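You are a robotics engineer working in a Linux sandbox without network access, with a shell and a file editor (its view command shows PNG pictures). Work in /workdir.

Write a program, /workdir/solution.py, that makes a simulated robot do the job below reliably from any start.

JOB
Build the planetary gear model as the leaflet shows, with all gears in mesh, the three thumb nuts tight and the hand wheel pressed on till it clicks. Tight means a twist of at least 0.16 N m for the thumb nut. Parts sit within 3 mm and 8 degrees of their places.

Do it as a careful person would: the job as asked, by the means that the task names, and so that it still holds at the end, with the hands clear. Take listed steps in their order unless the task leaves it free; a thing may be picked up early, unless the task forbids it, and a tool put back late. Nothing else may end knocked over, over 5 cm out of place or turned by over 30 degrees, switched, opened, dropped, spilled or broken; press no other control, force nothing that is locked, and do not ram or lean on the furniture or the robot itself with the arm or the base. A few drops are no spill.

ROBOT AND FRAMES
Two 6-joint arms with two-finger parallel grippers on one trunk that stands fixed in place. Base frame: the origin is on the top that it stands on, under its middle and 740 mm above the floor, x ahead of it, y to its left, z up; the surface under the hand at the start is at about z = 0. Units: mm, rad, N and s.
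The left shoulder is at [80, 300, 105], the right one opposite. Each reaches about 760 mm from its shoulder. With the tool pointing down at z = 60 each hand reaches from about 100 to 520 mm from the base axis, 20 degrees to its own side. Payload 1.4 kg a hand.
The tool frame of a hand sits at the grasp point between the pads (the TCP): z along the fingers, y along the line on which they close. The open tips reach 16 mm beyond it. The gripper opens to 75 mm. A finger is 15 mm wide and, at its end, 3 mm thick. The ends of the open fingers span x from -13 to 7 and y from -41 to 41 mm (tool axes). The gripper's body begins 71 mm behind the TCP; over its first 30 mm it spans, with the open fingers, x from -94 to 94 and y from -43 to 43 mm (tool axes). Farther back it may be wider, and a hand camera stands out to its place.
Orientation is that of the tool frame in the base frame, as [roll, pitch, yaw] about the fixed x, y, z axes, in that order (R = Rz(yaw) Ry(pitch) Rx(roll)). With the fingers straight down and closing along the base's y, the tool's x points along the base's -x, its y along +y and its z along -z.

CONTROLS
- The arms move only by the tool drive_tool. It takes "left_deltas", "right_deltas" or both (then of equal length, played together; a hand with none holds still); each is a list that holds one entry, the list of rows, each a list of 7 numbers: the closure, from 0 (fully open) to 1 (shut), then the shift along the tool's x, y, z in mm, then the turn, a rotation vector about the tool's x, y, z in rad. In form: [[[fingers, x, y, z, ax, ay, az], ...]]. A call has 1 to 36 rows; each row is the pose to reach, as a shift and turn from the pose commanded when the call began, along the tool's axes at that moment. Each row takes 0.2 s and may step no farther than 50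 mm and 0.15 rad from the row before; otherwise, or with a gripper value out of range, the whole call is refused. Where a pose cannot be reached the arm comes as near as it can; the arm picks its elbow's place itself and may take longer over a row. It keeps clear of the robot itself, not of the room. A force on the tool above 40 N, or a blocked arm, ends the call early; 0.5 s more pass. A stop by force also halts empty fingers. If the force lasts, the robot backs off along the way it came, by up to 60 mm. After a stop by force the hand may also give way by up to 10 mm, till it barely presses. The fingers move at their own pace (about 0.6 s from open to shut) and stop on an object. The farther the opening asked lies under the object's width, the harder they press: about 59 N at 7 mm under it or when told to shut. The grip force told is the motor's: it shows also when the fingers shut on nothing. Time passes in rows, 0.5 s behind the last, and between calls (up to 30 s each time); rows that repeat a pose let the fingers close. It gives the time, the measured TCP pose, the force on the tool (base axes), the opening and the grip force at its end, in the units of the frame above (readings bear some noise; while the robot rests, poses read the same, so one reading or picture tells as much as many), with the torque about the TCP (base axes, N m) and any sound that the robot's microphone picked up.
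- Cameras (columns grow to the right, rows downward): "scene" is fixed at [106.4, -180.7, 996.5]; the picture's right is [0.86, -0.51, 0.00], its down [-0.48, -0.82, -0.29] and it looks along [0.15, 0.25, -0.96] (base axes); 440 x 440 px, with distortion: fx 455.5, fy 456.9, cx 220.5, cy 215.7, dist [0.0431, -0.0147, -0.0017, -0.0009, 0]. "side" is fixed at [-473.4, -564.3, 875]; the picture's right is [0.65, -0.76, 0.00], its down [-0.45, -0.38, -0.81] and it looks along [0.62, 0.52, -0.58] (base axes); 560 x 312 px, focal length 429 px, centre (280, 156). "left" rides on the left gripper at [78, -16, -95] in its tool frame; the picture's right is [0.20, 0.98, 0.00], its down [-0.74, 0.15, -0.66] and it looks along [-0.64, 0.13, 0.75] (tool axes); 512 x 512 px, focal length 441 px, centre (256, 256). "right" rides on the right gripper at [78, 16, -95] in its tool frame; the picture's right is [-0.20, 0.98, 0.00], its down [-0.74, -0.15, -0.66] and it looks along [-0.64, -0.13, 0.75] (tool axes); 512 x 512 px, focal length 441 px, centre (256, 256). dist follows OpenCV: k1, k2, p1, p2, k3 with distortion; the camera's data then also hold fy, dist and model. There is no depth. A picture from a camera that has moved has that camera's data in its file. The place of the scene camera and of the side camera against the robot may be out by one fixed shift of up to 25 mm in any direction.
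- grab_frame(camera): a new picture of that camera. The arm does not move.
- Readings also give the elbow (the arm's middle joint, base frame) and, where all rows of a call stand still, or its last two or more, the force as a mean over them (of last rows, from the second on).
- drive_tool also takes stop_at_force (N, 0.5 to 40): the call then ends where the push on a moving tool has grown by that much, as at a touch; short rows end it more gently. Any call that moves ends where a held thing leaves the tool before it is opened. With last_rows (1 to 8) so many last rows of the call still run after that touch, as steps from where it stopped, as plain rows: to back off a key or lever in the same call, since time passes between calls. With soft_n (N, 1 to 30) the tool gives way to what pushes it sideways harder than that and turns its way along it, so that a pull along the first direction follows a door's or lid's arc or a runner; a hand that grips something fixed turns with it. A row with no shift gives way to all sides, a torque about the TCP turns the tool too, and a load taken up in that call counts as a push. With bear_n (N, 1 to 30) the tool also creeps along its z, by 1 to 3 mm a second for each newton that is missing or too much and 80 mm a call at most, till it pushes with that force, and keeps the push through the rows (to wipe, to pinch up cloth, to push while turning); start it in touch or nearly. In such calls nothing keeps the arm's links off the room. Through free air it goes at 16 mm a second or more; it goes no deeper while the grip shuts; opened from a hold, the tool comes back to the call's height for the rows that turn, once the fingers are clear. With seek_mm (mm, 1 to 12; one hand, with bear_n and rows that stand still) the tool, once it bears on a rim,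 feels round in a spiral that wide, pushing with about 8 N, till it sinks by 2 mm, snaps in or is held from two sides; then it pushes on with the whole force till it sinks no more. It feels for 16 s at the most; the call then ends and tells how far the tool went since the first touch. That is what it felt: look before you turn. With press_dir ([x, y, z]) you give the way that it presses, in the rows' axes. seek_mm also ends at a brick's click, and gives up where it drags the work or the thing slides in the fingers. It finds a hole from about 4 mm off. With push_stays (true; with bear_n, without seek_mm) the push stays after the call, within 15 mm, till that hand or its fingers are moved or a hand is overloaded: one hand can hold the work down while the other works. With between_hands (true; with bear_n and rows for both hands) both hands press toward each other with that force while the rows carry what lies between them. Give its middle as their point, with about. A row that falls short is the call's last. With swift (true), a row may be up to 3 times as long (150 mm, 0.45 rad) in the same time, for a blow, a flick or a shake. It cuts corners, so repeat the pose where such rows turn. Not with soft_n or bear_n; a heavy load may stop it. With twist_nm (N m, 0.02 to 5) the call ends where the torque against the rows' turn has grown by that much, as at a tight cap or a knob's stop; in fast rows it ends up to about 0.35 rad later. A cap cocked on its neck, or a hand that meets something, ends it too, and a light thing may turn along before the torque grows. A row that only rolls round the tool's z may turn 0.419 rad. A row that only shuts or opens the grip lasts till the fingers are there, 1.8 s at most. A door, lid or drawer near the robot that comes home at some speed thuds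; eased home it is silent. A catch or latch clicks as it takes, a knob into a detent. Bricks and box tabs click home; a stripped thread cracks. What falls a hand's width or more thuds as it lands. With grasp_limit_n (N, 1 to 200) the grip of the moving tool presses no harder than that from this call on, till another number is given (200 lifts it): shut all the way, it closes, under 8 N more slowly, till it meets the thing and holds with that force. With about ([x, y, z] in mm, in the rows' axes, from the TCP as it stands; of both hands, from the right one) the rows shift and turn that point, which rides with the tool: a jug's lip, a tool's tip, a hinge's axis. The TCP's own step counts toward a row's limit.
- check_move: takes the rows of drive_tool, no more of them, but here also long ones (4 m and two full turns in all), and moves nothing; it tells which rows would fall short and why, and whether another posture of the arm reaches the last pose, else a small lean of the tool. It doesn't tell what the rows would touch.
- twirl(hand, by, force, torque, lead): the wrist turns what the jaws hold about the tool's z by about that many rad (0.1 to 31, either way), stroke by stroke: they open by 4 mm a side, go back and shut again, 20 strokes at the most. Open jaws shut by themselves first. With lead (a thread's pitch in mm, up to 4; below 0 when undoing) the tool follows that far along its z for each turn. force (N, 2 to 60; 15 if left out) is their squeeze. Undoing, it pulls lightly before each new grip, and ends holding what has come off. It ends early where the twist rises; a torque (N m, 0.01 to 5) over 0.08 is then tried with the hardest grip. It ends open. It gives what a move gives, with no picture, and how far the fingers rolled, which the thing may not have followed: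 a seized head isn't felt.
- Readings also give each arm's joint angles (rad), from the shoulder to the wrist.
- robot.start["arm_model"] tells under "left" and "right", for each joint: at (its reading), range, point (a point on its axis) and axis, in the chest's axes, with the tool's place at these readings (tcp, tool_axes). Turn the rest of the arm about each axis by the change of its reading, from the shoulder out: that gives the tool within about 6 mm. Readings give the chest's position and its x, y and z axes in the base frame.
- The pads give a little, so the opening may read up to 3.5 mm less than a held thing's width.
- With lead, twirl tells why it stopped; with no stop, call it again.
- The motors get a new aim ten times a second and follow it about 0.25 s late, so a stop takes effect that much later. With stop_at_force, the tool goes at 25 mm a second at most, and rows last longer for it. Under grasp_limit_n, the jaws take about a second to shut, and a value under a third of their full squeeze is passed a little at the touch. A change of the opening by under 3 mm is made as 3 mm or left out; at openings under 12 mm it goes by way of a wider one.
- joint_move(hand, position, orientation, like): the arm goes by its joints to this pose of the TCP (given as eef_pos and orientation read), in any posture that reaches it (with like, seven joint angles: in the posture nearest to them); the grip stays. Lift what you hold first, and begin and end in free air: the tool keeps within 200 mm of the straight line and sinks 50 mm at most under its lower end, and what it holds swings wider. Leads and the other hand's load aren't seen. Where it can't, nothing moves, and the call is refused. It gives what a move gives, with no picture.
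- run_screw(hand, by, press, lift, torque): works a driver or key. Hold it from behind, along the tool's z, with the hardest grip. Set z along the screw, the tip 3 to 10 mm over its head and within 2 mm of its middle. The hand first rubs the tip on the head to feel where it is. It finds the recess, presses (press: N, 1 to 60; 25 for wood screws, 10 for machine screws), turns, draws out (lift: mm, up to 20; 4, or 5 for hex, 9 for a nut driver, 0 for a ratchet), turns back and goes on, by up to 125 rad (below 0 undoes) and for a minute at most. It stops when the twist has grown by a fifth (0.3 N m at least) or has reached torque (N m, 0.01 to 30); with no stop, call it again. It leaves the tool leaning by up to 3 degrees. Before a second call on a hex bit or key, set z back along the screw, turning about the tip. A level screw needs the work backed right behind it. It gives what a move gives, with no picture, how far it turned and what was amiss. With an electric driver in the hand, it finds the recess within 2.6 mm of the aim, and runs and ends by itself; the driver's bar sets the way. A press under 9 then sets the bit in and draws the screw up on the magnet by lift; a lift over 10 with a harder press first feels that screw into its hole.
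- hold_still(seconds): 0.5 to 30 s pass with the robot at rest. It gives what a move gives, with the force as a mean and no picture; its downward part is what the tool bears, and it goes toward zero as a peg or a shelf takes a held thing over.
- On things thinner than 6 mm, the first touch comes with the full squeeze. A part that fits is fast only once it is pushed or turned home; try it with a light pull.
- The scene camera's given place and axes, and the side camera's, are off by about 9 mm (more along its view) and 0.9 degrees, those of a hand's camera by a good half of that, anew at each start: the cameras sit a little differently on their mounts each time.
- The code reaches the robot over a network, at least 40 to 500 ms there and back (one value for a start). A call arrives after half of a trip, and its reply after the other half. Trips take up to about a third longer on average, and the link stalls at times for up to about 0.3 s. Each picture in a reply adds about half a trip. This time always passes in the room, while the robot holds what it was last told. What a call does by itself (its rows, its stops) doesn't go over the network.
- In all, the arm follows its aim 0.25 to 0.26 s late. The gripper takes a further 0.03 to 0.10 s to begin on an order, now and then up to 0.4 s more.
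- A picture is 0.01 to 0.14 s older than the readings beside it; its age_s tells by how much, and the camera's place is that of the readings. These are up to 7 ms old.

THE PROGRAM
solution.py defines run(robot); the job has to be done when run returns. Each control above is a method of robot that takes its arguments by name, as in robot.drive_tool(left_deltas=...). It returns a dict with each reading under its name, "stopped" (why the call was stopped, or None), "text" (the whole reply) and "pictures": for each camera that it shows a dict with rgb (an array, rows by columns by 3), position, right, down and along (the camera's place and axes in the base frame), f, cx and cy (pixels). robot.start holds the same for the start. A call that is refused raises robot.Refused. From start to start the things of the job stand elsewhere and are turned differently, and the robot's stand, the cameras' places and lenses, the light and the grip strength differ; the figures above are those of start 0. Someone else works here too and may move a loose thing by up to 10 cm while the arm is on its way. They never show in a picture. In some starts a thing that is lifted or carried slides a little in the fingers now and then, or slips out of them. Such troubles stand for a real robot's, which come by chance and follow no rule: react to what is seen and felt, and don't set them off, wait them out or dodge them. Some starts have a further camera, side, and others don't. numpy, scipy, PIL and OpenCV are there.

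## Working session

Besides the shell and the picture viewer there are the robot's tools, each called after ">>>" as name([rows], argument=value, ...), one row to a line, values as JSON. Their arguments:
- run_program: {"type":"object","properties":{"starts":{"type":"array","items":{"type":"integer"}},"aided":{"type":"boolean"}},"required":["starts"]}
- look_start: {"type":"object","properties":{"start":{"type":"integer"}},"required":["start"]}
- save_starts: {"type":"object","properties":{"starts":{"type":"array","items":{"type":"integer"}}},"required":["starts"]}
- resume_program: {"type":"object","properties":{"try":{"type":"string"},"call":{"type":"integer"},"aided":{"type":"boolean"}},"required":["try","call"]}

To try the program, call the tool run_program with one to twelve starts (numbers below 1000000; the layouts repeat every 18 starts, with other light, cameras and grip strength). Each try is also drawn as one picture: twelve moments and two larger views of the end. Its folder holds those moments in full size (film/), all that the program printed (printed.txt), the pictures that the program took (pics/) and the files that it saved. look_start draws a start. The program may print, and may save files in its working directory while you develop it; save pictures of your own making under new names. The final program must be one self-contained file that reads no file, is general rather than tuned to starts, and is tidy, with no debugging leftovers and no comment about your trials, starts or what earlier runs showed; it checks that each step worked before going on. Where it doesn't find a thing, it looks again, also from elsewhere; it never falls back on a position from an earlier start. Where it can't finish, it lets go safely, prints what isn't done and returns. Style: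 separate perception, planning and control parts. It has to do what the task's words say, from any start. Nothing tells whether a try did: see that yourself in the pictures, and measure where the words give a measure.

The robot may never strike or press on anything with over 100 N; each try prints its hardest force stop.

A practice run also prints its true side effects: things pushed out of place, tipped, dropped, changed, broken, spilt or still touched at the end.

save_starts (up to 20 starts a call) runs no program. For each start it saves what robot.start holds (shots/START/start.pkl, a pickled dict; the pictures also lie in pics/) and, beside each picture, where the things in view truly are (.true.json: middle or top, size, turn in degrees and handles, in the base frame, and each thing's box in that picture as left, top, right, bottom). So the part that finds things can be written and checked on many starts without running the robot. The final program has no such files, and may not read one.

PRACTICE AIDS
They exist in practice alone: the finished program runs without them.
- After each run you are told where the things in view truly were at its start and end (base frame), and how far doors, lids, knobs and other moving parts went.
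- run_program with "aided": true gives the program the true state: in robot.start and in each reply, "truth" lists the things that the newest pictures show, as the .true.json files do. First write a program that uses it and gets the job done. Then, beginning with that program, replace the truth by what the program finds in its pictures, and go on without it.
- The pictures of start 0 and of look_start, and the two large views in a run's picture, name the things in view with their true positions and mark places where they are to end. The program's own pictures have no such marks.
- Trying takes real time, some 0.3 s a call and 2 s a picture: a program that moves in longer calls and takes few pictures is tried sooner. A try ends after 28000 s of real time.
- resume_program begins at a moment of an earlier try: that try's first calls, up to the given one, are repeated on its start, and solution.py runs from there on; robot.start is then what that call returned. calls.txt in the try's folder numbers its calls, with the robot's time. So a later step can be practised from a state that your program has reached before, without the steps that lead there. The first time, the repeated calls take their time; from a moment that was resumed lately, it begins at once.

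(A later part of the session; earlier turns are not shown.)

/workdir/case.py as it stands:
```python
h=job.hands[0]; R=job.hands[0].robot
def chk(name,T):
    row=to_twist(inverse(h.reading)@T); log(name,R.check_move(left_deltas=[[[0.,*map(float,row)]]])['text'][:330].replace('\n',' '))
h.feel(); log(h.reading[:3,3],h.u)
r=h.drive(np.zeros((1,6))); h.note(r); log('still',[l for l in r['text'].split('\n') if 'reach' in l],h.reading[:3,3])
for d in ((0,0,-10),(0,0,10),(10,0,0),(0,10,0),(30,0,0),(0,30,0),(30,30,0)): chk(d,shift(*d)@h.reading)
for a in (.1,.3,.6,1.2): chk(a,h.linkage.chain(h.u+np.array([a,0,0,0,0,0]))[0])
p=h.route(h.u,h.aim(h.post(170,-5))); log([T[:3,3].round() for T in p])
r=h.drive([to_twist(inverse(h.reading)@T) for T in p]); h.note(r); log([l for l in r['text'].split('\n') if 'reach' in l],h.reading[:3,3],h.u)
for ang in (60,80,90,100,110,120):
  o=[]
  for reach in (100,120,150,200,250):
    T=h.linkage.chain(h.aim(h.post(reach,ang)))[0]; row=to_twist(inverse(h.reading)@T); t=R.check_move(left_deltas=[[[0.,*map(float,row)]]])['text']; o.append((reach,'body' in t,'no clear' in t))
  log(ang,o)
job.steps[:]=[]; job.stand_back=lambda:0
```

```bash
cd /workdir; cat src/80*.py
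```

```text
# ======================================================================
# Control: taking parts and putting them on
# ======================================================================

class Fitter:
    PITCH = 1.25            # of the posts' thread
    TWIST = 0.23            # N m with which a nut is tightened, over what it takes to run it down

    def __init__(self, scene, scout, planner):
        self.scene, self.scout, self.planner = scene, scout, planner

    def close_on(self, plan, shape, T):
        """Lowers the open fingers round a part at T and shuts them."""
        hand, grasp = plan.hand, plan.grasp
        hand.move(T @ grasp, step=4)
        short = (inverse(T) @ hand.tool - grasp)[:3, 3] @ plan.approach(shape, T)[0]
        if short > 4.5:
            raise Trouble(f"the fingers do not get down round the {shape.name}", T[:3, 3])
        if short > 0.8:
            hand.move(T @ grasp)
        miss = to_twist(inverse(hand.tool) @ T @ grasp)
        expected = from_twist(miss * (1, 0, 1, 0, 1, 0)) @ inverse(grasp)
        hand.grip(0)
        if abs(hand.opening + 1.5 - GRIPS[shape][0]) > 3:
            hand.grip(max(hand.opening + 6, opening_for(shape, 10)))
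            raise Trouble(f"the fingers have not closed on the {shape.name}", T[:3, 3])
        hand.load = Load(shape, expected, expected, hand.opening)

    def clear_off(self, hand, least=0.0):
        """Goes straight up, by at least this much, until the hand and its load are above the posts."""
        over_base = norm(hand.tool[:2, 3] - self.scene.base.position[:2]) < 110
        hand.rise(max(least, (Base.levels[0] + Base.post_top + 14 if over_base else 40) - hand.lowest(hand.tool)))

    def take(self, plan, thing):
        hand, shape, scene = plan.hand, thing.shape, self.scene
        self.scout.call(hand)
        hand.closure = 0.0
        way, length = plan.approach(shape, thing.pose)
        hand.travel(shift(z=25) @ thing.pose @ shift(*20 * way) @ plan.grasp)
        thing = scene.renew(thing, (3, 3, 3, 0.05, 0.05, 0.1))
        try:
            for k in range(2):
                if thing not in self.scout.look(hand).fits:
                    raise Trouble(f"the {shape.name} is not where it was seen", thing.position)
                if k:
                    hand.grip(opening_for(shape, 10))
                hand.settle(thing.pose @ shift(*(length + 7 - 3 * k) * way) @ plan.grasp, tries=2 * k, within=1.0)
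            self.close_on(plan, shape, thing.pose)
        except Trouble:
            scene.misses.append(thing.position)
            raise
        finally:
            scene.map.remove(thing)
        self.clear_off(hand, 40)

    def set_down(self, plan):
        hand, shape = plan.hand, plan.hand.load.shape
        hand.travel(shift(z=20) @ plan.goal @ inverse(hand.load.pose))
        self.scene.fit_held(self.scout.look(hand), hand.load)
        for z in (6, -1.5):
            hand.move(shift(z=z) @ plan.goal @ inverse(hand.load.pose), step=5)
        T = hand.tool @ hand.load.pose
        hand.let_go()
        self.clear_off(hand, 35)
        if tilt_of(T) < 0.15:
            self.scene.note_part(shape, pose(rz(yaw_of(T)), T[:3, 3] * (1, 1, 0)))
        else:
            hand.grip(WIDEST)
            self.scout.search(T[:3, 3])

    def sight(self, hand, seat):
        """Measures the base, the part in the hand and the gears it must mesh with. Gives the seat, turned to suit these."""
        view, shape = self.scout.watch(hand), hand.load.shape
        self.scene.fit_held(view, hand.load)
        if shape in (PLANET, RING):
            seated = [on for _, on in self.scene.fit_gears(view, hand.carried(view))]
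            if shape is RING and not all(seated):
                raise Trouble("a planet gear seems to be off its seat")
        return meshed(shape, seat, self.scene.model.mounted)

    def over(self, hand, seat, height):
        """The tool's pose that holds its part over a seat, this high above the slate."""
        return self.scene.base.pose @ shift(z=height - seat[2, 3]) @ seat @ inverse(hand.load.pose)

    def height(self, hand):
        return (inverse(self.scene.base.pose) @ hand.tool @ hand.load.pose)[2, 3]

    def align(self, hand, step, seat, aside):
        """Brings the part in the hand just over its pin, or a little aside of it, until a picture shows it there."""
        for k in range(5):
            within = step.within * (1 + k / 8)
            hand.settle(self.over(hand, aside @ seat, step.entry + 3), 0.8 * within)
            seat = self.sight(hand, seat)
            miss = to_twist(inverse(self.scene.base.pose @ aside @ seat) @ hand.tool @ hand.load.pose)
            if norm(miss[:2]) < within and abs(miss[5]) * step.shape.radius * bool(step.shape.period) < 1.5 * within:
                break
        return seat

    def push(self, hand, step):
        """Pushes the part in the hand down for as long as it goes. Gives the height at which it ends."""
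        height, hand.clicked = self.height(hand), False
        for _ in range(5):
            before = height
            hand.press(step.force, 2 + max(0.0, height - step.rest) / min(14, 1.3 * step.force))
            if step.push_fit:
                hand.press(3, 1.6)
            height = self.height(hand)
            step.clicked |= hand.clicked
            if height < step.rest + 1.5 or height > before - 3 or not step.push_fit and height > step.entry - 8:
                break
        return height

    def leave(self, hand, step, seat, height):
        """Lets go of a part on its pin, and looks how it sits."""
        shape, scene = step.shape, self.scene
        step.placed = shift(z=max(0.0, height - seat[2, 3])) @ seat
        hand.let_go()
        self.clear_off(hand, shape.height + shape.crank - GRIPS[shape][1] + 10)
        view = self.scout.watch(hand)
        found = scene.find_on_pin(view, shape, seat, step.entry)
        step.placed = step.placed if found is None else found
        scene.fit_gears(view, [(shape, scene.base.pose @ step.placed)])

    def mount(self, step, plan):
        hand, scene = plan.hand, self.scene
        seat = pose(rz(yaw_of(inverse(scene.base.pose) @ plan.goal)), step.at)
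        hand.travel(self.over(hand, seat, max(65, step.entry + 12)))
        scene.renew(scene.base, (1, 1, 5, 0.05, 0.05, 0.01))
        seat = self.sight(hand, seat)
        hand.move(self.over(hand, seat, max(59, step.entry + 9)), self.over(hand, seat, step.entry + 9), step=8)
        for attempt in range(7):
            seat = self.align(hand, step, seat, shift(*0.6 * (attempt > 1) * ray(2.4 * attempt)))
            height = self.push(hand, step)
            if height < step.caught:
                return self.leave(hand, step, seat, height)
            hand.move(*(self.over(hand, seat, step.entry + z) for z in (16, 16, 12, 9)), step=8)
        raise Trouble(f"the {step.name} does not go on")

    def press_again(self, step):
        """Takes hold of a part that stands too high on its pin, and pushes it once more."""
        scene, shape = self.scene, step.shape
        plan = self.planner.regrip(shape, scene.base.pose @ step.placed, step.avoid)
        if not plan:
            raise Trouble(f"no hand can get at the {step.name}")
        hand = plan.hand
        self.scout.call(hand)
        hand.grip(opening_for(shape, 9))
        hand.travel(scene.base.pose @ shift(z=max(15, 62 - step.placed[2, 3])) @ step.placed @ plan.grasp)
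        self.scout.watch(hand)
        hand.settle(scene.base.pose @ shift(z=shape.height - GRIPS[shape][1] + 4) @ step.placed @ plan.grasp, 1.0, 2)
        self.close_on(plan, shape, scene.base.pose @ step.placed)
        self.leave(hand, step, pose(step.placed[:3, :3], step.at), self.push(hand, step))

    def nut_place(self, step):
        return apply(self.scene.base.pose, step.placed[:3, 3])

    def look_at_nut(self, hand, step):
        self.scene.renew(self.scene.base, (1.5, 1.5, 1, 0.01, 0.01, 0.02))
        T, fit = self.scene.fit_mounted(self.scout.watch(hand), NUT, step.placed, lift=1.5)
        if fit.score > 0.35:
            step.placed[2, 3] = T[2, 3]

    def turn_nut(self, hand, step, angles, **options):
        """Turns the shut hand clockwise about the post through these angles. Gives how far it has turned."""
        axis, start = shift(*self.nut_place(step)), hand.tool
        hand.trace([axis @ pose(rz(-a), -a * self.PITCH / 2 / PI * UP) @ inverse(axis) @ start for a in angles], **options)
        return (0.1 - yaw_of(hand.tool @ inverse(start))) % (2 * PI) - 0.1

    def snug(self, hand, step, running, most):
        """Turns a nut on in small steps with the hardest grip, until the wrist bears the twist asked for."""
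        hand.grip(0)
        turned, twists = 0.0, [0.0]
        while turned < most and len(twists) < 30 and min(twists[-2:]) < self.TWIST:
            turned += self.turn_nut(hand, step, [0.05] * 3)
            twists.append(hand.torque[2] - running)
        return turned, min(twists[-2:]) >= self.TWIST or np.median(twists[-7:]) > 0.8 * self.TWIST

    def tighten(self, step):
        """Runs a nut down stroke by stroke, and tightens it."""
        hand, headings = self.planner.stroke(self.nut_place(step))
        if not hand:
            raise Trouble(f"no hand can turn the {step.name}")
        self.scout.call(hand)
        turns = headings[0] - headings
        turned, frictions, heights, stiff = turns[len(turns) // 2], [], [], False
        hand.grip(opening_for(NUT, 9))
        hand.travel(on_nut(self.nut_place(step) + 20 * UP, headings[0] - turned))
        self.look_at_nut(hand, step)
        hand.move(on_nut(self.nut_place(step), headings[0] - turned), step=8)
        for stroke in range(int(110 / turns[-1])):
            back = np.linspace(turned, 0, int(abs(turned) / 0.36) + 2)
            if not hand.trace([on_nut(self.nut_place(step), headings[0] - a) for a in [*back, 0]], swift=True) and hand.stopped:
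                raise Trouble(f"the {hand.side} hand was stopped: {hand.stopped}")
            if stroke % 3 == 0 or step.placed[2, 3] < step.at[2] + 0.5:
                self.look_at_nut(hand, step)
                heights.append(step.placed[2, 3])
            hand.settle(on_nut(self.nut_place(step), headings[0]), 1.4, 1)
            stalled = len(heights) > 1 and heights[-1] > heights[-2] - 0.08 * turns[-1]
            down = step.placed[2, 3] < step.at[2] + 2.2
            tight = False
            if stiff or stalled and down:
                turned, tight = self.snug(hand, step, np.clip(np.median(frictions or [0.06]), 0.03, 0.15), min(1.0, turns[-1]))
                stiff, heights = False, heights[-1:]
            else:
                hand.grip(0, force=25)
                if abs(hand.opening + 1 - GRIPS[NUT][0]) > 3:
                    raise Trouble(f"the fingers have not closed on the {step.name}")
                pressing = dict(bear_n=5, press_dir=hand.way_down()) if stalled else {}
                turned = self.turn_nut(hand, step, turns[1:], twist_nm=0.12, **pressing)
                stiff = bool(hand.stopped)
                frictions += [hand.torque[2]] * (not stiff)
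            step.placed[2, 3] = max(step.at[2], step.placed[2, 3] - turned * self.PITCH / 2 / PI)
            hand.grip(opening_for(NUT, 9))
            if tight:
                self.clear_off(hand)
                if not down:
                    raise Trouble(f"the {step.name} jams on its thread")
                return
        raise Trouble(f"the {step.name} does not get tight")


# ======================================================================
# Control: the job, step by step
# ======================================================================

class Job:
    PATIENCE = 8            # troubles that one step may have

    def __init__(self, robot):
        self.hands = [Hand(robot, side) for side in ("left", "right")]
        self.scene = Scene(hand.arm for hand in self.hands)
        for hand in self.hands:
            hand.room = self.scene.room
        self.steps, self.done = leaflet(), []
        self.scout = Scout(self.scene, self.hands, self.steps)
        self.planner = Planner(self.scene, self.hands)
        self.fitter = Fitter(self.scene, self.scout, self.planner)
        self.errors = (Trouble, robot.Refused, np.linalg.LinAlgError)

    def choose(self, step):
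        """The plan for a step, and the part to take for it. One that has fallen on the base goes first."""
        def cost(plan, thing):
            return plan.cost + 3 * scene.missed(thing) - 20 * (norm(thing.position[:2] - scene.base.position[:2]) < Base.radius)

        scene = self.scene
        things = sorted((t for t in scene.parts if t.shape is step.shape), key=lambda t: scene.missed(t) - trust(t))
        seat = scene.base.pose @ meshed(step.shape, shift(*step.at), scene.model.mounted)
        if not things:
            raise Trouble(f"no {step.shape.name} is to be seen")
        for avoid in (step.avoid, []):
            plans = [(self.planner.plan(step, seat, thing, avoid), thing) for thing in things[:self.scout.needed(step.shape)]]
            if any(plan for plan, _ in plans):
                return min(((plan, thing) for plan, thing in plans if plan), key=lambda item: cost(*item))
        raise Trouble(f"no {step.shape.name} is within reach")

    def bring(self, step):
        """Puts a step's part on its pin, by way of the other hand if need be."""
        for _ in range(5):
            self.scene.map.fold()
            plan, thing = self.choose(step)
            step.avoid.append((plan.hand.side, thing.pose @ plan.grasp))
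            self.fitter.take(plan, thing)
            if not plan.relay:
                self.fitter.mount(step, plan)
            else:
                self.fitter.set_down(plan)
            step.avoid.pop()
            if not plan.relay:
                return
        raise Trouble(f"the {step.name} cannot be brought to the base")

    def advance(self, step):
        """Does what a step needs next."""
        if step.placed is None:
            return self.bring(step)
        excess = step.placed[2, 3] - step.rest
        silent = step.shape is WHEEL and not step.clicked
        if (excess > (2.2 if step.shape is NUT else 1.2) or silent) and step.presses < 2 + step.push_fit:
            step.presses += 1
            return self.fitter.press_again(step)
        if excess > 2.5 and step.shape is not NUT:
            step.presses = 0
            if not step.push_fit:
                self.scene.note_part(step.shape, self.scene.base.pose @ step.placed)
                step.placed = None
            raise Trouble(f"the {step.name} does not go down to its seat")
        if silent:
            print("The hand wheel is down on its shaft, but no click was heard.")
        if step.shape is NUT:
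            self.fitter.tighten(step)
        self.scene.model.mounted.append((step.shape, pose(step.placed[:3, :3], step.at)))
        self.done.append(self.steps.pop(0))
        if step.shape is RING:
            self.check_planets()

    def check_planets(self):
        """Looks whether the ring has tipped a planet gear, and if so puts its step back on the list."""
        votes = {k: [] for k, step in enumerate(self.done) if step.shape is PLANET}
        for view in itertools.islice(self.scout.base_views(self.scout.nearest(self.scene.base.position)), 3):
            for k, seated in self.scene.fit_gears(view):
                votes[k].append(seated)
            if all(any(seated) for seated in votes.values()):
                return
        for k in sorted((k for k, seated in votes.items() if seated and not any(seated)), reverse=True):
            step = self.done.pop(k)
            step.placed, step.presses = shift(z=2) @ self.scene.model.mounted.pop(k)[1], 0
            step.troubles += 1
            self.steps.insert(0, step)

    def get_clear(self, step):
        """Brings the hands up from their work. A part that is caught on its pin is left there."""
        for hand in self.hands:
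            hand.feel()
            if hand.load:
                T = inverse(self.scene.base.pose) @ hand.tool @ hand.load.pose
                if norm(T[:2, 3] - step.at[:2]) < 4 and T[2, 3] < step.caught:
                    step.placed = pose(rz(yaw_of(T)), (*step.at[:2], max(T[2, 3], step.at[2])))
                    hand.let_go()
            elif hand.closure == 1 and hand.opening > 5:
                hand.let_go()
            self.fitter.clear_off(hand)

    def recover(self, step, place):
        """After a trouble: frees the hands, and finds out anew where the base and the parts are."""
        self.get_clear(step)
        hand = next((hand for hand in self.hands if hand.load), None)
        if hand:
            next(self.scout.base_views(hand))
            self.fitter.set_down(self.planner.put_aside(hand))
        for hand in self.hands:
            hand.grip(WIDEST)
        if place is None or norm(place - self.scene.base.position) < 150:
            self.check_pin(step)
        if step.shape is RING:
            self.check_planets()
        urgent = step.placed is None and not any(t.shape is step.shape and not self.scene.missed(t) for t in self.scene.parts)
        self.scout.search(place, (0.0, 0.8, -0.8) if urgent else (0.0,))

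    def check_pin(self, step):
        """Looks whether a step's part is on its pin."""
        found, sure = [], step.placed is not None
        for view in itertools.islice(self.scout.base_views(self.scout.nearest(self.scene.base.position)), 3):
            if not sure and step.shape not in self.scout.lacking():
                return
            found.append(self.scene.find_on_pin(view, step.shape, shift(*step.at), step.entry))
        found = [T for T in found if T is not None]
        if len(found) > 1:
            step.placed = sorted(found, key=lambda T: T[2, 3])[len(found) // 2]

    def survey(self):
        for _ in range(3):
            try:
                return self.scout.survey()
            except self.errors as error:
                print(f"looking round: {error}")
        raise Trouble("the table cannot be surveyed")

    def build(self):
        trouble = None
        while self.steps:
            step = self.steps[0]
            try:
                if trouble:
                    self.recover(step, getattr(trouble, "place", None))
                    trouble = None
                else:
                    self.advance(step)
            except self.errors as error:
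                print(f"{step.name}: {error}")
                trouble, step.troubles = error, step.troubles + 1
            if step.troubles > self.PATIENCE:
                raise Trouble(f"the {step.name} has gone wrong too often")

    def stand_back(self):
        """Puts down what the hands hold, and takes them clear of the work."""
        if self.steps and self.scene.base:
            with contextlib.suppress(*self.errors):
                self.get_clear(self.steps[0])
        for hand in self.hands:
            with contextlib.suppress(*self.errors):
                if hand.load:
                    self.fitter.set_down(self.planner.put_aside(hand))
            with contextlib.suppress(*self.errors):
                hand.park()


def run(robot):
    job = Job(robot)
    try:
        job.survey()
        job.build()
    except job.errors as error:
        print(f"Stopped: {error}.")
    job.stand_back()
    print("Not done: " + ", ".join(step.name for step in job.steps) + "." if job.steps else "The gear model is built.")
```

```bash
cd /workdir; cat hooks.py exp.py; cat build.py; nproc; free -m
```

```text
import dev,resource,contextlib
from dev import *
def a_look(v,scout,hand,parts=None):
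    it=[(t.shape,f.pose,(0,255,0)) for t,f in v.fits.items()]
    if not hand.load: overlay(v,it,'look')
    b=scout.scene.base
    if STAGE: log('look',hand.side,'jit',tw(from_twist(v.jitter)),'BASE %.2f'%b.scores.get(v.number,-1),' '.join('%s:%.2f'%(t.shape.name[:4],t.scores[v.number]) for t in scout.scene.parts if v.number in t.scores))
wrapm(Scout,'look',after=a_look)
def a_held(f,scene,v,load):
    overlay(v,[(t.shape,g.pose,(0,255,0)) for t,g in v.fits.items()]+[(load.shape,f.pose,(255,0,255))],'held')
    log(' held %.2f seen %.2f'%(f.score,f.seen),tw(inverse(load.expected)@load.pose),'part in base',tw(inverse(scene.base.pose)@v.tool@load.pose))
wrapm(Scene,'fit_held',after=a_held)
def a_mounted(r,scene,v,shape,seat,*a,**k):
    if k.get('lift')==1.5 and k.get('turn'): return
    log(' mounted',shape.name,'%.2f seen %.2f'%(r[1].score,r[1].seen),tw(inverse(seat)@r[0]),'z %.2f'%r[0][2,3],'yaw %.1f'%np.degrees(wrap(yaw_of(r[0]),shape.period or 7)))
    if shape is NUT: overlay(v,[(t.shape,g.pose,(0,255,0)) for t,g in v.fits.items()]+[(shape,r[1].pose,(255,0,255))],'on_nut')
wrapm(Scene,'fit_mounted',after=a_mounted)
def a_pin(T,scene,v,shape,seat,top):
    f=scene.fit_mounted(v,shape,seat if T is None else T,turn=0.15,lift=1.5)[1]
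    log(' ONPIN',shape.name,None if T is None else 'z %.2f (seat %.0f)'%(T[2,3],seat[2,3]),'%.2f seen %.2f'%(f.score,f.seen))
    overlay(v,[(t.shape,g.pose,(0,255,0)) for t,g in v.fits.items()]+[(shape,f.pose,(255,0,255))],'on_'+shape.name[:3])
wrapm(Scene,'find_on_pin',after=a_pin)
wrapm(Scene,'refind_base',after=lambda r,s,v,*a,**k:log('REFIND',r,k,tw(s.base.pose)))
def save(job):
    for v in job.scene.map.views: v.picture.forget()
    dump(job,'state_%d.gz'%dev.R.n)
def usage(): u=resource.getrusage(resource.RUSAGE_SELF); return 't=%.0f cpu=%.0f real=%.0f mem=%d'%(dev.R.t,u.ru_utime+u.ru_stime,time.time()-T0,u.ru_maxrss/1024)
def b_advance(job,step): save(job); log('=====',step.name,'' if step.placed is None else 'placed z %.2f'%step.placed[2,3],usage())
wrapm(Job,'advance',before=b_advance)
def parts(s): return [where(t) for t in sorted(s.parts,key=lambda t:t.shape.name)]
def b_recover(job,step,place): save(job); log('##### recover',step.name,place,usage())
wrapm(Job,'recover',before=b_recover,after=lambda r,job,*a:log('##### recovered',*parts(job.scene)))
def a_survey(r,s):
    global STAGE; STAGE=1
    log('base',tw(s.scene.base.pose),'bench',s.scene.room.bench[:3,3]-s.scene.base.position,s.scene.room.doubt,'lacking',[x.name for x in s.lacking()],*parts(s.scene))
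wrapm(Scout,'survey',after=a_survey)
wrapm(Scout,'search',before=lambda s,*a:log('search',a,[x.name for x in s.lacking()]))
wrapm(Scout,'confirm',before=lambda s,t:t and log('confirm',*map(where,t)),after=lambda r,s,t:t and log('  ->',*[where(p) for p in s.scene.parts if any(norm(p.position-q.position)<30 for q in t)]))
def b_take(f,plan,thing): log('take',plan.hand.side,where(thing),'cost %.1f'%plan.cost,'RELAY %s'%plan.goal[:3,3] if plan.relay else '','tilt %.2f'%tilt_of(thing.pose@plan.grasp@pose(POINTING_DOWN)))
wrapm(Fitter,'take',before=b_take)
wrapm(Fitter,'set_down',before=lambda f,p:log('set_down',p.goal[:3,3],p.cost))
wrapm(Fitter,'turn_nut',after=lambda r,f,h,s,a,**k:log('  turn %.2f of %.2f'%(r,a[-1]),list(k),state(h),'z %.2f'%s.placed[2,3],'t=%.0f'%dev.R.t))
wrapm(Fitter,'snug',after=lambda r,*a:log('  SNUG',r,a[3:]))
def inbase(h): return [tw(inverse(JOB.scene.base.pose)@h.tool@h.load.pose)] if h.load else []
wrapm(Hand,'move',after=lambda r,h,*g,**k:log('  move',(h.tool[:3,3]-g[-1][:3,3]).round(1),'F',h.force,*inbase(h)))
wrapm(Hand,'press',after=lambda r,h,f,t:log('  press %d %.1fs'%(f,t),state(h),*inbase(h)))
wrapm(Hand,'grip',after=lambda r,h,o,**k:log('  grip %.1f'%o,k or '',state(h)))
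_init=Trouble.__init__
def t_init(s,*a): _init(s,*a); log('TROUBLE',a,'<-',' '.join(f.name for f in traceback.extract_stack()[:-1] if f.filename.endswith('core.py')))
Trouble.__init__=t_init
STAGE=0; T0=time.time()
def run(robot):
    global JOB,STAGE
    import exp
    out=sys.stdout
    with open('log.txt','w') as f, contextlib.redirect_stdout(f):
        JOB=begin(robot); STAGE=bool(JOB.scene.base)
        try: exp.run(JOB,int(os.getcwd().split('start')[-1].split('/')[0]))
        except Exception:
            traceback.print_exc(file=sys.stdout); print(traceback.format_exc()[-500:],file=out)
            for h in JOB.hands:
                with contextlib.suppress(Exception): h.frame()
        log('END',usage()); save(JOB)
    print('left:',len(JOB.steps),[s.name for s in JOB.steps[:1]],'troubles',sum(s.troubles for s in JOB.done+JOB.steps),usage())
from dev import *
import hooks,dev
def only(job,*keep):
    job.steps[:]=[s for s in job.steps if any(k in s.name for k in keep)]
def drops(*shapes):
    """practice the recovery: open the fingers once in mid-carry"""
    todo=list(shapes); f=Hand.drive
    def drive(h,rows,**o):
        if h.load and h.load.shape in todo and not o and traceback.extract_stack()[-3].name=='travel':
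            todo.remove(h.load.shape); k=max(2,len(rows)//2); log('DROP',h.load.shape.name)
            R=[[h.closure if i<k-1 else 1-min(75,h.opening+14)/75,*map(float,r)] for i,r in enumerate(rows[:k+1])]; R+=[[1.0,*R[-1][1:]]]*4
            r=h.robot.drive_tool(**{h.side+'_deltas':[R]}); return r
        return f(h,rows,**o)
    Hand.drive=drive
def topple(job,shape,lean=-.62):
    P=job.planner; o=[]
    for t in (t for t in job.scene.parts if t.shape is shape):
        P.refresh(t); o+=[(*p,h,t) for h in job.hands for p in itertools.islice(P.picks(h,t,.6,[]),1)]
    _,g,h,t=min(o,key=lambda x:x[0]); job.fitter.take(Plan(h,g,t.pose,0),t)
    for x in [x for x in job.scene.parts if x.shape is shape]: job.scene.discard(x)
    c=[]
    for a in np.arange(24)*PI/12:
        T=shape.centred(tool_axes(a,lean)@g[:3,:3].T,P.spare_place(shape,h)[:3,3]); T=shift(z=-min(shape.lowest(T),P.headroom(T@g,30,0)-2.5,apply(T@g,HAND_BODY)[:,2].min()-8))@T
        c.append((P.strain(h,T@g,(0,30))+P.crowding(T@g,30),a,T))
    c,a,T=min(c); log('topple',c,a,shape.lowest(T))
    job.fitter.set_down(Plan(h,g,T,0,True))
    for x in [x for x in job.scene.parts if x.shape is shape and tilt_of(x.pose)<.3 and norm(x.position-T[:3,3])>50]: job.scene.discard(x)
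MODE=open('/workdir/mode.txt').read().split()
def run(job,start):
    try:
        if not job.scene.base: job.survey()
        if 'full' not in MODE: exec(open('/workdir/case.py').read(),{**globals(),**locals()})
        job.build()
    except job.errors as e: log('STOPPED',repr(e)); traceback.print_exc(file=sys.stdout)
    job.stand_back()
import glob,sys
def build(out,upto='99'):
    fs=[f for f in sorted(glob.glob('/workdir/src/*.py')) if f.split('/')[-1][:2]<=upto]
    open(out,'w').write(''.join(open(f).read() for f in fs).rstrip('\n')+'\n')
if __name__=='__main__':
    build('/workdir/core.py')
    if len(sys.argv)>1: build('/workdir/solution.py')
2
               total        used        free      shared  buff/cache   available
Mem:            3984         303        3760          13          89        3680
Swap:              0           0           0
```

```bash
cd /workdir; grep -v '  move\|\] look\|  grip\|  press\| held\|mounted\|  turn ' runs/036_start69/log.txt | cut -c1-220 | tail -60; echo; grep -B12 'SNUG' runs/036_start69/log.txt | grep 'turn\|SNUG' | cut -c1-200 | tail -50
```

```text
[247]  ONPIN spacer z 1.02 (seat 0) 0.74 seen 0.70
[247] ===== spacer on post 1 placed z 1.02 t=372 cpu=123 real=525 mem=250
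[247] ===== spacer on post 2  t=372 cpu=123 real=525 mem=250
[247] take left spacer(239,9,6.2 t0|6.60/25) cost 1.3  tilt 0.00
[268]  ONPIN spacer z 1.10 (seat 0) 0.77 seen 0.70
[268] ===== spacer on post 2 placed z 1.10 t=404 cpu=125 real=571 mem=250
[268] ===== spacer on post 3  t=404 cpu=125 real=571 mem=250
[268] take left spacer(238,-51,6.2 t0|3.53/14) cost 1.4  tilt 0.00
[287]  ONPIN spacer z 1.21 (seat 0) 0.74 seen 0.70
[287] ===== spacer on post 3 placed z 1.21 t=436 cpu=126 real=611 mem=250
[297]  ONPIN spacer z 1.03 (seat 0) 0.77 seen 0.73
[297] ===== spacer on post 3 placed z 1.03 t=450 cpu=127 real=627 mem=250
[297] ===== bearing on post 1  t=450 cpu=127 real=627 mem=250
[297] take left bearing(297,68,13.9 t0|4.43/22) cost 1.5  tilt 0.00
[323]  ONPIN bearing z 8.03 (seat 8) 0.59 seen 0.84
[323] ===== bearing on post 1 placed z 8.03 t=487 cpu=129 real=684 mem=250
[323] ===== bearing on post 2  t=487 cpu=129 real=684 mem=250
[323] take left bearing(297,8,14.0 t0|5.20/25) cost 1.6  tilt 0.00
[346]  ONPIN bearing z 7.80 (seat 8) 0.62 seen 0.83
[346] ===== bearing on post 2 placed z 7.80 t=522 cpu=130 real=746 mem=250
[346] ===== bearing on post 3  t=522 cpu=130 real=746 mem=250
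[346] take left bearing(296,-52,14.1 t0|4.89/22) cost 1.9  tilt 0.00
[367]  ONPIN bearing z 7.78 (seat 8) 0.61 seen 0.84
[367] ===== bearing on post 3 placed z 7.78 t=557 cpu=132 real=811 mem=250
[367] ===== sleeve on post 1  t=557 cpu=132 real=811 mem=250
[367] take left sleeve(355,68,6.0 t0|4.93/26) cost 1.7  tilt 0.00
[389]  ONPIN sleeve z 14.58 (seat 15) 0.66 seen 0.54
[389] ===== sleeve on post 1 placed z 14.58 t=590 cpu=133 real=865 mem=250
[389] ===== sleeve on post 2  t=590 cpu=133 real=865 mem=250
[389] take left sleeve(354,8,6.1 t0|3.43/17) cost 1.9  tilt 0.00
[410]  ONPIN sleeve z 14.80 (seat 15) 0.66 seen 0.53
[410] ===== sleeve on post 2 placed z 14.80 t=625 cpu=135 real=924 mem=250
[410] ===== sleeve on post 3  t=625 cpu=135 real=925 mem=250
[410] take left sleeve(354,-52,6.1 t0|4.47/23) cost 2.2  tilt 0.20
[429]  ONPIN sleeve z 14.18 (seat 15) 0.66 seen 0.53
[429] ===== sleeve on post 3 placed z 14.18 t=654 cpu=136 real=980 mem=250
[429] ===== bridge  t=654 cpu=136 real=980 mem=250
[429] take left bridge(377,359,20.0 t0|4.83/21) cost 1.5  tilt 0.00
[452] REFIND False {} (280.33 207.53 24.95 | -0.0 -0.1 -0.2)
[452]  ONPIN bridge z 33.37 (seat 33) 0.74 seen 0.80
[452] ===== bridge placed z 33.37 t=684 cpu=138 real=1051 mem=250
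[452] ===== thumb nut on post 1  t=684 cpu=138 real=1051 mem=250
[452] take left thumb n(415,67,5.7 t0|2.53/16) cost 2.6  tilt 0.00
[471]  ONPIN thumb nut z 46.40 (seat 39) 0.69 seen 1.00
[471] ===== thumb nut on post 1 placed z 46.40 t=712 cpu=139 real=1108 mem=250
[540] !! drive_tool stopped in row 20 (left hand): the torque grew by the amount asked; the commanded pose is now the measured one []
[551]   SNUG (np.float64(0.3461117339117913), np.True_) (np.float64(0.05), 1.0)
[553] ===== thumb nut on post 2  t=888 cpu=141 real=1884 mem=250
[553] take left thumb n(414,7,5.8 t0|3.00/18) cost 2.7  tilt 0.20
[585]  ONPIN thumb nut z 47.14 (seat 39) 0.59 seen 1.00
[585] ===== thumb nut on post 2 placed z 47.14 t=929 cpu=143 real=1951 mem=309
[660] !! drive_tool stopped in row 19 (left hand): the torque grew by the amount asked; the commanded pose is now the measured one []
[673]   SNUG (np.float64(0.43633822142623346), np.True_) (np.float64(0.05), 1.0)
[675] ===== thumb nut on post 3  t=1113 cpu=145 real=2608 mem=309
[675] take left thumb n(413,-53,5.7 t0|2.57/13) cost 3.3  tilt 0.40
[705]  ONPIN thumb nut z 47.19 (seat 39) 0.63 seen 1.00
[705] ===== thumb nut on post 3 placed z 47.19 t=1151 cpu=147 real=2667 mem=309
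[777] !! drive_tool stopped in row 20 (left hand): the torque grew by the amount asked; the commanded pose is now the measured one []
[789]   SNUG (np.float64(0.4027971553887273), np.True_) (np.float64(0.045), 1.0)
[792] END t=1329 cpu=149 real=3449 mem=309

[540]   turn 2.40 of 2.94 ['twist_nm'] F[ 0.5 -0.3  0.6] T[-0.03 -0.04 -0.16] w23.0 z 40.25 t=871
[544]   turn 0.02 of 0.05 [] F[-2.2 -1.1 -0.6] T[-0.01 -0.03  0.17] w23.0 z 39.77 t=877
[545]   turn 0.05 of 0.05 [] F[ 0.1 -0.8  0.9] T[-0.07 -0.12  0.22] w23.0 z 39.77 t=878
[546]   turn 0.05 of 0.05 [] F[ 0.6 -0.8  0. ] T[-0.02  0.04  0.22] w23.0 z 39.77 t=880
[547]   turn 0.05 of 0.05 [] F[ 0.8 -1.7  0.7] T[0.06 0.12 0.27] w23.0 z 39.77 t=881
[548]   turn 0.05 of 0.05 [] F[-0.1 -0.8  1.5] T[0.   0.07 0.24] w23.0 z 39.77 t=882
[549]   turn 0.04 of 0.05 [] F[ 1.3 -0.5  0.2] T[0.   0.08 0.26] w23.0 z 39.77 t=884
[550]   turn 0.05 of 0.05 [] F[ 0.3 -1.3 -0.2] T[0.17 0.17 0.31] w23.0 z 39.77 t=885
[551]   turn 0.04 of 0.05 [] F[-0.3 -1.1  0.1] T[0.21 0.16 0.29] w23.0 z 39.77 t=886
[551]   SNUG (np.float64(0.3461117339117913), np.True_) (np.float64(0.05), 1.0)
[664]   turn 0.03 of 0.05 [] F[ 0.5 -0.1  0.3] T[0.05 0.08 0.14] w23.0 z 39.62 t=1100
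[665]   turn 0.05 of 0.05 [] F[0.1 0.  0.1] T[0.01 0.17 0.15] w23.0 z 39.62 t=1101
[666]   turn 0.04 of 0.05 [] F[ 1.4 -1.1  1. ] T[0.06 0.11 0.2 ] w23.0 z 39.62 t=1102
[667]   turn 0.05 of 0.05 [] F[ 0.1 -1.5  0.1] T[0.08 0.1  0.21] w23.0 z 39.62 t=1104
[668]   turn 0.05 of 0.05 [] F[ 0.2 -1.   0. ] T[0.06 0.08 0.19] w23.0 z 39.62 t=1105
[669]   turn 0.05 of 0.05 [] F[-0.2 -1.9  0.1] T[0.14 0.21 0.28] w23.0 z 39.62 t=1106
[670]   turn 0.05 of 0.05 [] F[ 1.9 -1.1  0. ] T[0.16 0.17 0.27] w23.0 z 39.62 t=1107
[671]   turn 0.05 of 0.05 [] F[-0.1 -1.6 -0.1] T[0.16 0.13 0.27] w23.0 z 39.62 t=1108
[672]   turn 0.04 of 0.05 [] F[-0.1 -1.8  0.2] T[0.08 0.05 0.37] w23.0 z 39.62 t=1110
[673]   turn 0.04 of 0.05 [] F[ 0.7 -1.8  1. ] T[0.1  0.08 0.42] w23.0 z 39.62 t=1111
[673]   SNUG (np.float64(0.43633822142623346), np.True_) (np.float64(0.05), 1.0)
[777]   turn 2.47 of 2.94 ['twist_nm'] F[ 0.5  0.5 -0.2] T[ 0.    0.04 -0.17] w23.4 z 40.27 t=1310
[781]   turn 0.02 of 0.05 [] F[ 0.4 -1.1  0.3] T[ 0.03 -0.01  0.14] w23.0 z 39.78 t=1316
[782]   turn 0.04 of 0.05 [] F[-1.2 -1.  -0.5] T[0.   0.   0.17] w23.0 z 39.78 t=1317
[783]   turn 0.05 of 0.05 [] F[-1.3 -0.7  0.2] T[ 0.01 -0.07  0.2 ] w23.0 z 39.78 t=1318
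[784]   turn 0.04 of 0.05 [] F[ 0.2  0.5 -0.9] T[-0.06 -0.02  0.18] w23.0 z 39.78 t=1319
[785]   turn 0.05 of 0.05 [] F[-1.8 -0.9  0.5] T[0.09 0.07 0.29] w23.0 z 39.78 t=1321
[786]   turn 0.05 of 0.05 [] F[-0.2 -0.3 -1. ] T[0.03 0.06 0.27] w23.0 z 39.78 t=1322
[787]   turn 0.05 of 0.05 [] F[ 0.3 -1.5 -0.5] T[0.07 0.09 0.23] w23.0 z 39.78 t=1323
[788]   turn 0.04 of 0.05 [] F[-0.9 -0.2  0. ] T[0.03 0.04 0.28] w23.0 z 39.78 t=1324
[789]   turn 0.05 of 0.05 [] F[ 0.9 -1.4  0.4] T[0.18 0.14 0.29] w23.0 z 39.78 t=1326
[789]   SNUG (np.float64(0.4027971553887273), np.True_) (np.float64(0.045), 1.0)
```

```bash
cd /workdir; grep -v '  move\|\] look\|  grip\|  press\| held\|mounted\|  turn ' runs/036_start71/log.txt | cut -c1-220 | tail -n +25 | head -120
```

```text
[264] ===== bearing on post 3  t=453 cpu=74 real=635 mem=280
[264] take right bearing(331,-210,14.0 t0|1.80/16) cost 1.4  tilt 0.00
[284]  ONPIN bearing z 8.08 (seat 8) 0.73 seen 0.84
[284] ===== bearing on post 3 placed z 8.08 t=485 cpu=76 real=691 mem=280
[284] ===== sleeve on post 1  t=485 cpu=76 real=691 mem=280
[284] take right sleeve(388,-330,6.1 t0|3.93/24) cost 1.7  tilt 0.00
[288] TROUBLE ('the sleeve is not where it was seen', array([ 387.64, -329.7 ,    5.85])) <- build advance bring take
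sleeve on post 1: the sleeve is not where it was seen
[288] ##### recover sleeve on post 1 [ 387.64 -329.7     5.85] t=491 cpu=76 real=698 mem=280
[293] search (array([ 387.64, -329.7 ,    5.85]), (0.0,)) ['sleeve']
[295] confirm sleeve(390,-330,2.8 t0|0.19/1)
[299]   -> sleeve(388,-330,6.0 t0|0.60/3)
[299] ##### recovered bridge(411,102,19.9 t0|1.57/8) hand wh(411,-392,5.7 t0|4.58/17) planet (289,289,6.1 t0|1.08/4) planet (288,217,6.1 t0|1.22/5) planet (358,137,6.0 t0|1.22/6) ring ge(416,238,5.7 t0|0.89/4) sleeve(388
[299] ===== sleeve on post 1  t=507 cpu=78 real=714 mem=280
[299] take right sleeve(388,-270,6.0 t0|4.59/27) cost 1.7  tilt 0.00
[320]  ONPIN sleeve z 14.57 (seat 15) 0.53 seen 0.51
[320] ===== sleeve on post 1 placed z 14.57 t=540 cpu=80 real=779 mem=280
[320] ===== sleeve on post 2  t=540 cpu=80 real=779 mem=280
[320] take right sleeve(389,-210,6.0 t0|4.55/26) cost 1.6  tilt 0.00
[324] TROUBLE ('the sleeve is not where it was seen', array([ 388.7 , -209.87,    5.85])) <- build advance bring take
sleeve on post 2: the sleeve is not where it was seen
[324] ##### recover sleeve on post 2 [ 388.7  -209.87    5.85] t=548 cpu=80 real=787 mem=280
[329] search (array([ 388.7 , -209.87,    5.85]), (0.0, 0.8, -0.8)) ['sleeve']
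[331] confirm sleeve(390,-210,3.4 t0|0.23/1) sleeve(333,-272,4.6 t21|0.04/1)
[341]   -> sleeve(388,-210,6.0 t0|1.01/5)
[341] ##### recovered bridge(411,102,19.9 t0|1.57/8) hand wh(411,-392,5.7 t0|5.05/19) planet (289,289,6.1 t0|1.08/4) planet (288,217,6.1 t0|1.22/5) planet (359,137,6.0 t0|1.22/6) ring ge(417,238,5.7 t0|0.89/4) sleeve(388
[341] ===== sleeve on post 2  t=573 cpu=83 real=814 mem=280
[341] take right sleeve(388,-210,6.0 t0|1.01/5) cost 1.7  tilt 0.00
[345] TROUBLE ('the sleeve is not where it was seen', array([ 388.69, -209.98,    5.89])) <- build advance bring take
sleeve on post 2: the sleeve is not where it was seen
[345] ##### recover sleeve on post 2 [ 388.69 -209.98    5.89] t=579 cpu=84 real=821 mem=280
[350] search (array([ 388.69, -209.98,    5.89]), (0.0, 0.8, -0.8)) ['sleeve']
[352] confirm sleeve(391,-210,2.8 t0|0.19/1) sleeve(337,-338,-6.0 t31|0.02/1) sleeve(334,-210,5.8 t20|0.08/1)
[368]   -> sleeve(388,-210,6.0 t0|1.20/6)
[370] confirm sleeve(366,-125,2.1 t90|0.12/1)
[376]   ->
[378] confirm sleeve(539,-176,7.0 t87|0.36/1)
[384]   ->
[386] confirm sleeve(515,-270,9.2 t90|0.24/1)
[392]   ->
[394] confirm sleeve(330,-215,5.4 t23|0.01/1) sleeve(331,-275,-2.2 t17|0.00/1)
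[406]   ->
[408] confirm sleeve(332,-271,7.1 t20|0.02/1) sleeve(331,-214,-0.0 t18|0.02/1)
[420]   ->
[422] confirm sleeve(338,-73,64.2 t31|0.08/1)
[428]   ->
[430] confirm sleeve(333,-209,5.9 t45|0.01/1) sleeve(322,-330,6.9 t45|0.02/1)
[442]   ->
[446] confirm sleeve(295,-88,36.7 t41|0.06/1)
[452]   ->
[457] confirm sleeve(358,138,18.2 t21|0.12/1)
[463]   -> planet (359,137,5.9 t0|2.78/13)
[466] confirm sleeve(328,-211,11.0 t53|0.08/1)
[472]   ->
[475] confirm sleeve(320,-44,50.9 t94|0.02/1)
[482]   ->
[484] confirm sleeve(16,7,5.6 t53|0.01/1)
[486] !! drive_tool None ['left hand out of reach, approached as far as the arm can']
[486] TEXT drive_tool ["left hand out of reach, approached as far as the arm can: row 11 (row 11: the arm would meet the robot's body; short by 31.0 mm and 0.07 rad)"] ['stopped', 'text', 'time', 'left hand out of reach,
[488] !! drive_tool None ['left hand out of reach, approached as far as the arm can']
[490] !! drive_tool None ['left hand out of reach, approached as far as the arm can']
[491]   ->
[501] confirm sleeve(223,-64,13.2 t50|0.10/1) sleeve(223,-79,12.6 t45|0.15/1)
[514]   ->
[517] confirm sleeve(389,339,-2.8 t63|0.13/1)
[523]   ->
[530] confirm sleeve(54,218,2.5 t70|0.18/1)
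[532]   -> sleeve(56,225,26.4 t72|0.18/2)
[534] confirm sleeve(301,524,1.6 t44|0.07/1)
[540]   ->
[544] confirm sleeve(302,357,21.7 t90|0.07/1) sleeve(257,646,9.7 t69|0.27/1) sleeve(318,553,7.9 t46|0.13/1)
[562]   ->
[564] confirm sleeve(346,469,5.7 t103|0.25/1) sleeve(235,524,5.8 t60|0.11/1) sleeve(230,600,11.6 t69|0.25/1)
[582]   ->
[584] confirm sleeve(116,670,20.3 t89|0.00/1)
[590]   ->
[595] confirm sleeve(380,-138,8.4 t81|0.30/1)
[601]   ->
[603] confirm sleeve(340,-72,31.4 t100|0.03/1) sleeve(354,-65,41.8 t48|0.24/1)
[615]   -> sleeve(338,-67,23.3 t60|0.11/4)
[617] confirm sleeve(378,-216,10.8 t63|0.18/1) sleeve(331,-275,1.2 t24|0.01/1)
[629]   -> sleeve(388,-210,6.0 t0|9.90/55)
[631] confirm sleeve(330,-335,-0.3 t14|0.02/1) sleeve(328,-278,11.5 t2|0.04/1) sleeve(329,-213,4.3 t9|0.02/1)
[649]   ->
[651] confirm sleeve(329,-218,10.2 t2|0.04/1) sleeve(378,-143,9.6 t89|0.20/1) sleeve(532,-168,0.9 t45|0.13/1)
[669]   ->
[671] confirm sleeve(573,-62,7.9 t51|0.02/1)
[677]   ->
[681] confirm sleeve(328,-278,11.9 t38|0.10/1) sleeve(332,-323,2.5 t31|0.04/1)
[693]   ->
[695] confirm sleeve(301,-24,40.3 t49|0.07/1)
[701]   ->
[703] confirm sleeve(329,-270,9.8 t49|0.01/1)
[709]   ->
[712] confirm sleeve(433,78,5.9 t82|0.03/1)
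[718]   ->
[721] confirm sleeve(68,-267,15.2 t22|0.01/1)
[721]   -> sleeve(68,-267,15.2 t22|0.01/1)
[733] confirm sleeve(180,-439,7.8 t23|0.03/1)
[739]   -> spacer(184,-427,0.2 t0|2.73/11)
[744] confirm sleeve(292,200,2.1 t15|0.02/1) sleeve(357,136,19.1 t17|0.13/1) sleeve(313,333,2.3 t48|0.04/1) sleeve(333,336,7.7 t91|0.15/1) sleeve(320,400,6.1 t88|0.06/1)
[774]   -> planet (288,216,6.1 t0|3.25/18) planet (358,137,5.9 t0|6.67/31)
[782] confirm sleeve(310,372,5.7 t91|0.19/1)
[788]   ->
[792] confirm sleeve(340,468,4.2 t43|0.02/1) sleeve(232,531,4.3 t75|0.08/1)
[804]   ->
[806] confirm sleeve(287,289,15.3 t18|0.06/1) sleeve(305,452,10.8 t78|0.04/1)
[818]   -> planet (289,288,6.3 t0|8.94/34)
[822] confirm sleeve(44,378,4.1 t90|0.02/1)
[823] !! drive_tool None ['left hand out of reach, approached as far as the arm can']
[825] !! drive_tool None ['left hand out of reach, approached as far as the arm can']
[826]   ->
[829] confirm sleeve(584,-297,10.3 t100|0.02/1)
[835]   ->
[843] confirm sleeve(520,-253,9.3 t85|0.25/1) sleeve(422,-427,8.1 t36|0.11/1)
[855]   -> thumb n(424,-444,0.4 t6|6.23/46)
[865] confirm sleeve(304,-61,31.2 t42|0.11/1)
[871]   ->
[873] confirm sleeve(329,-276,5.9 t28|0.11/1)
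[879]   ->
```

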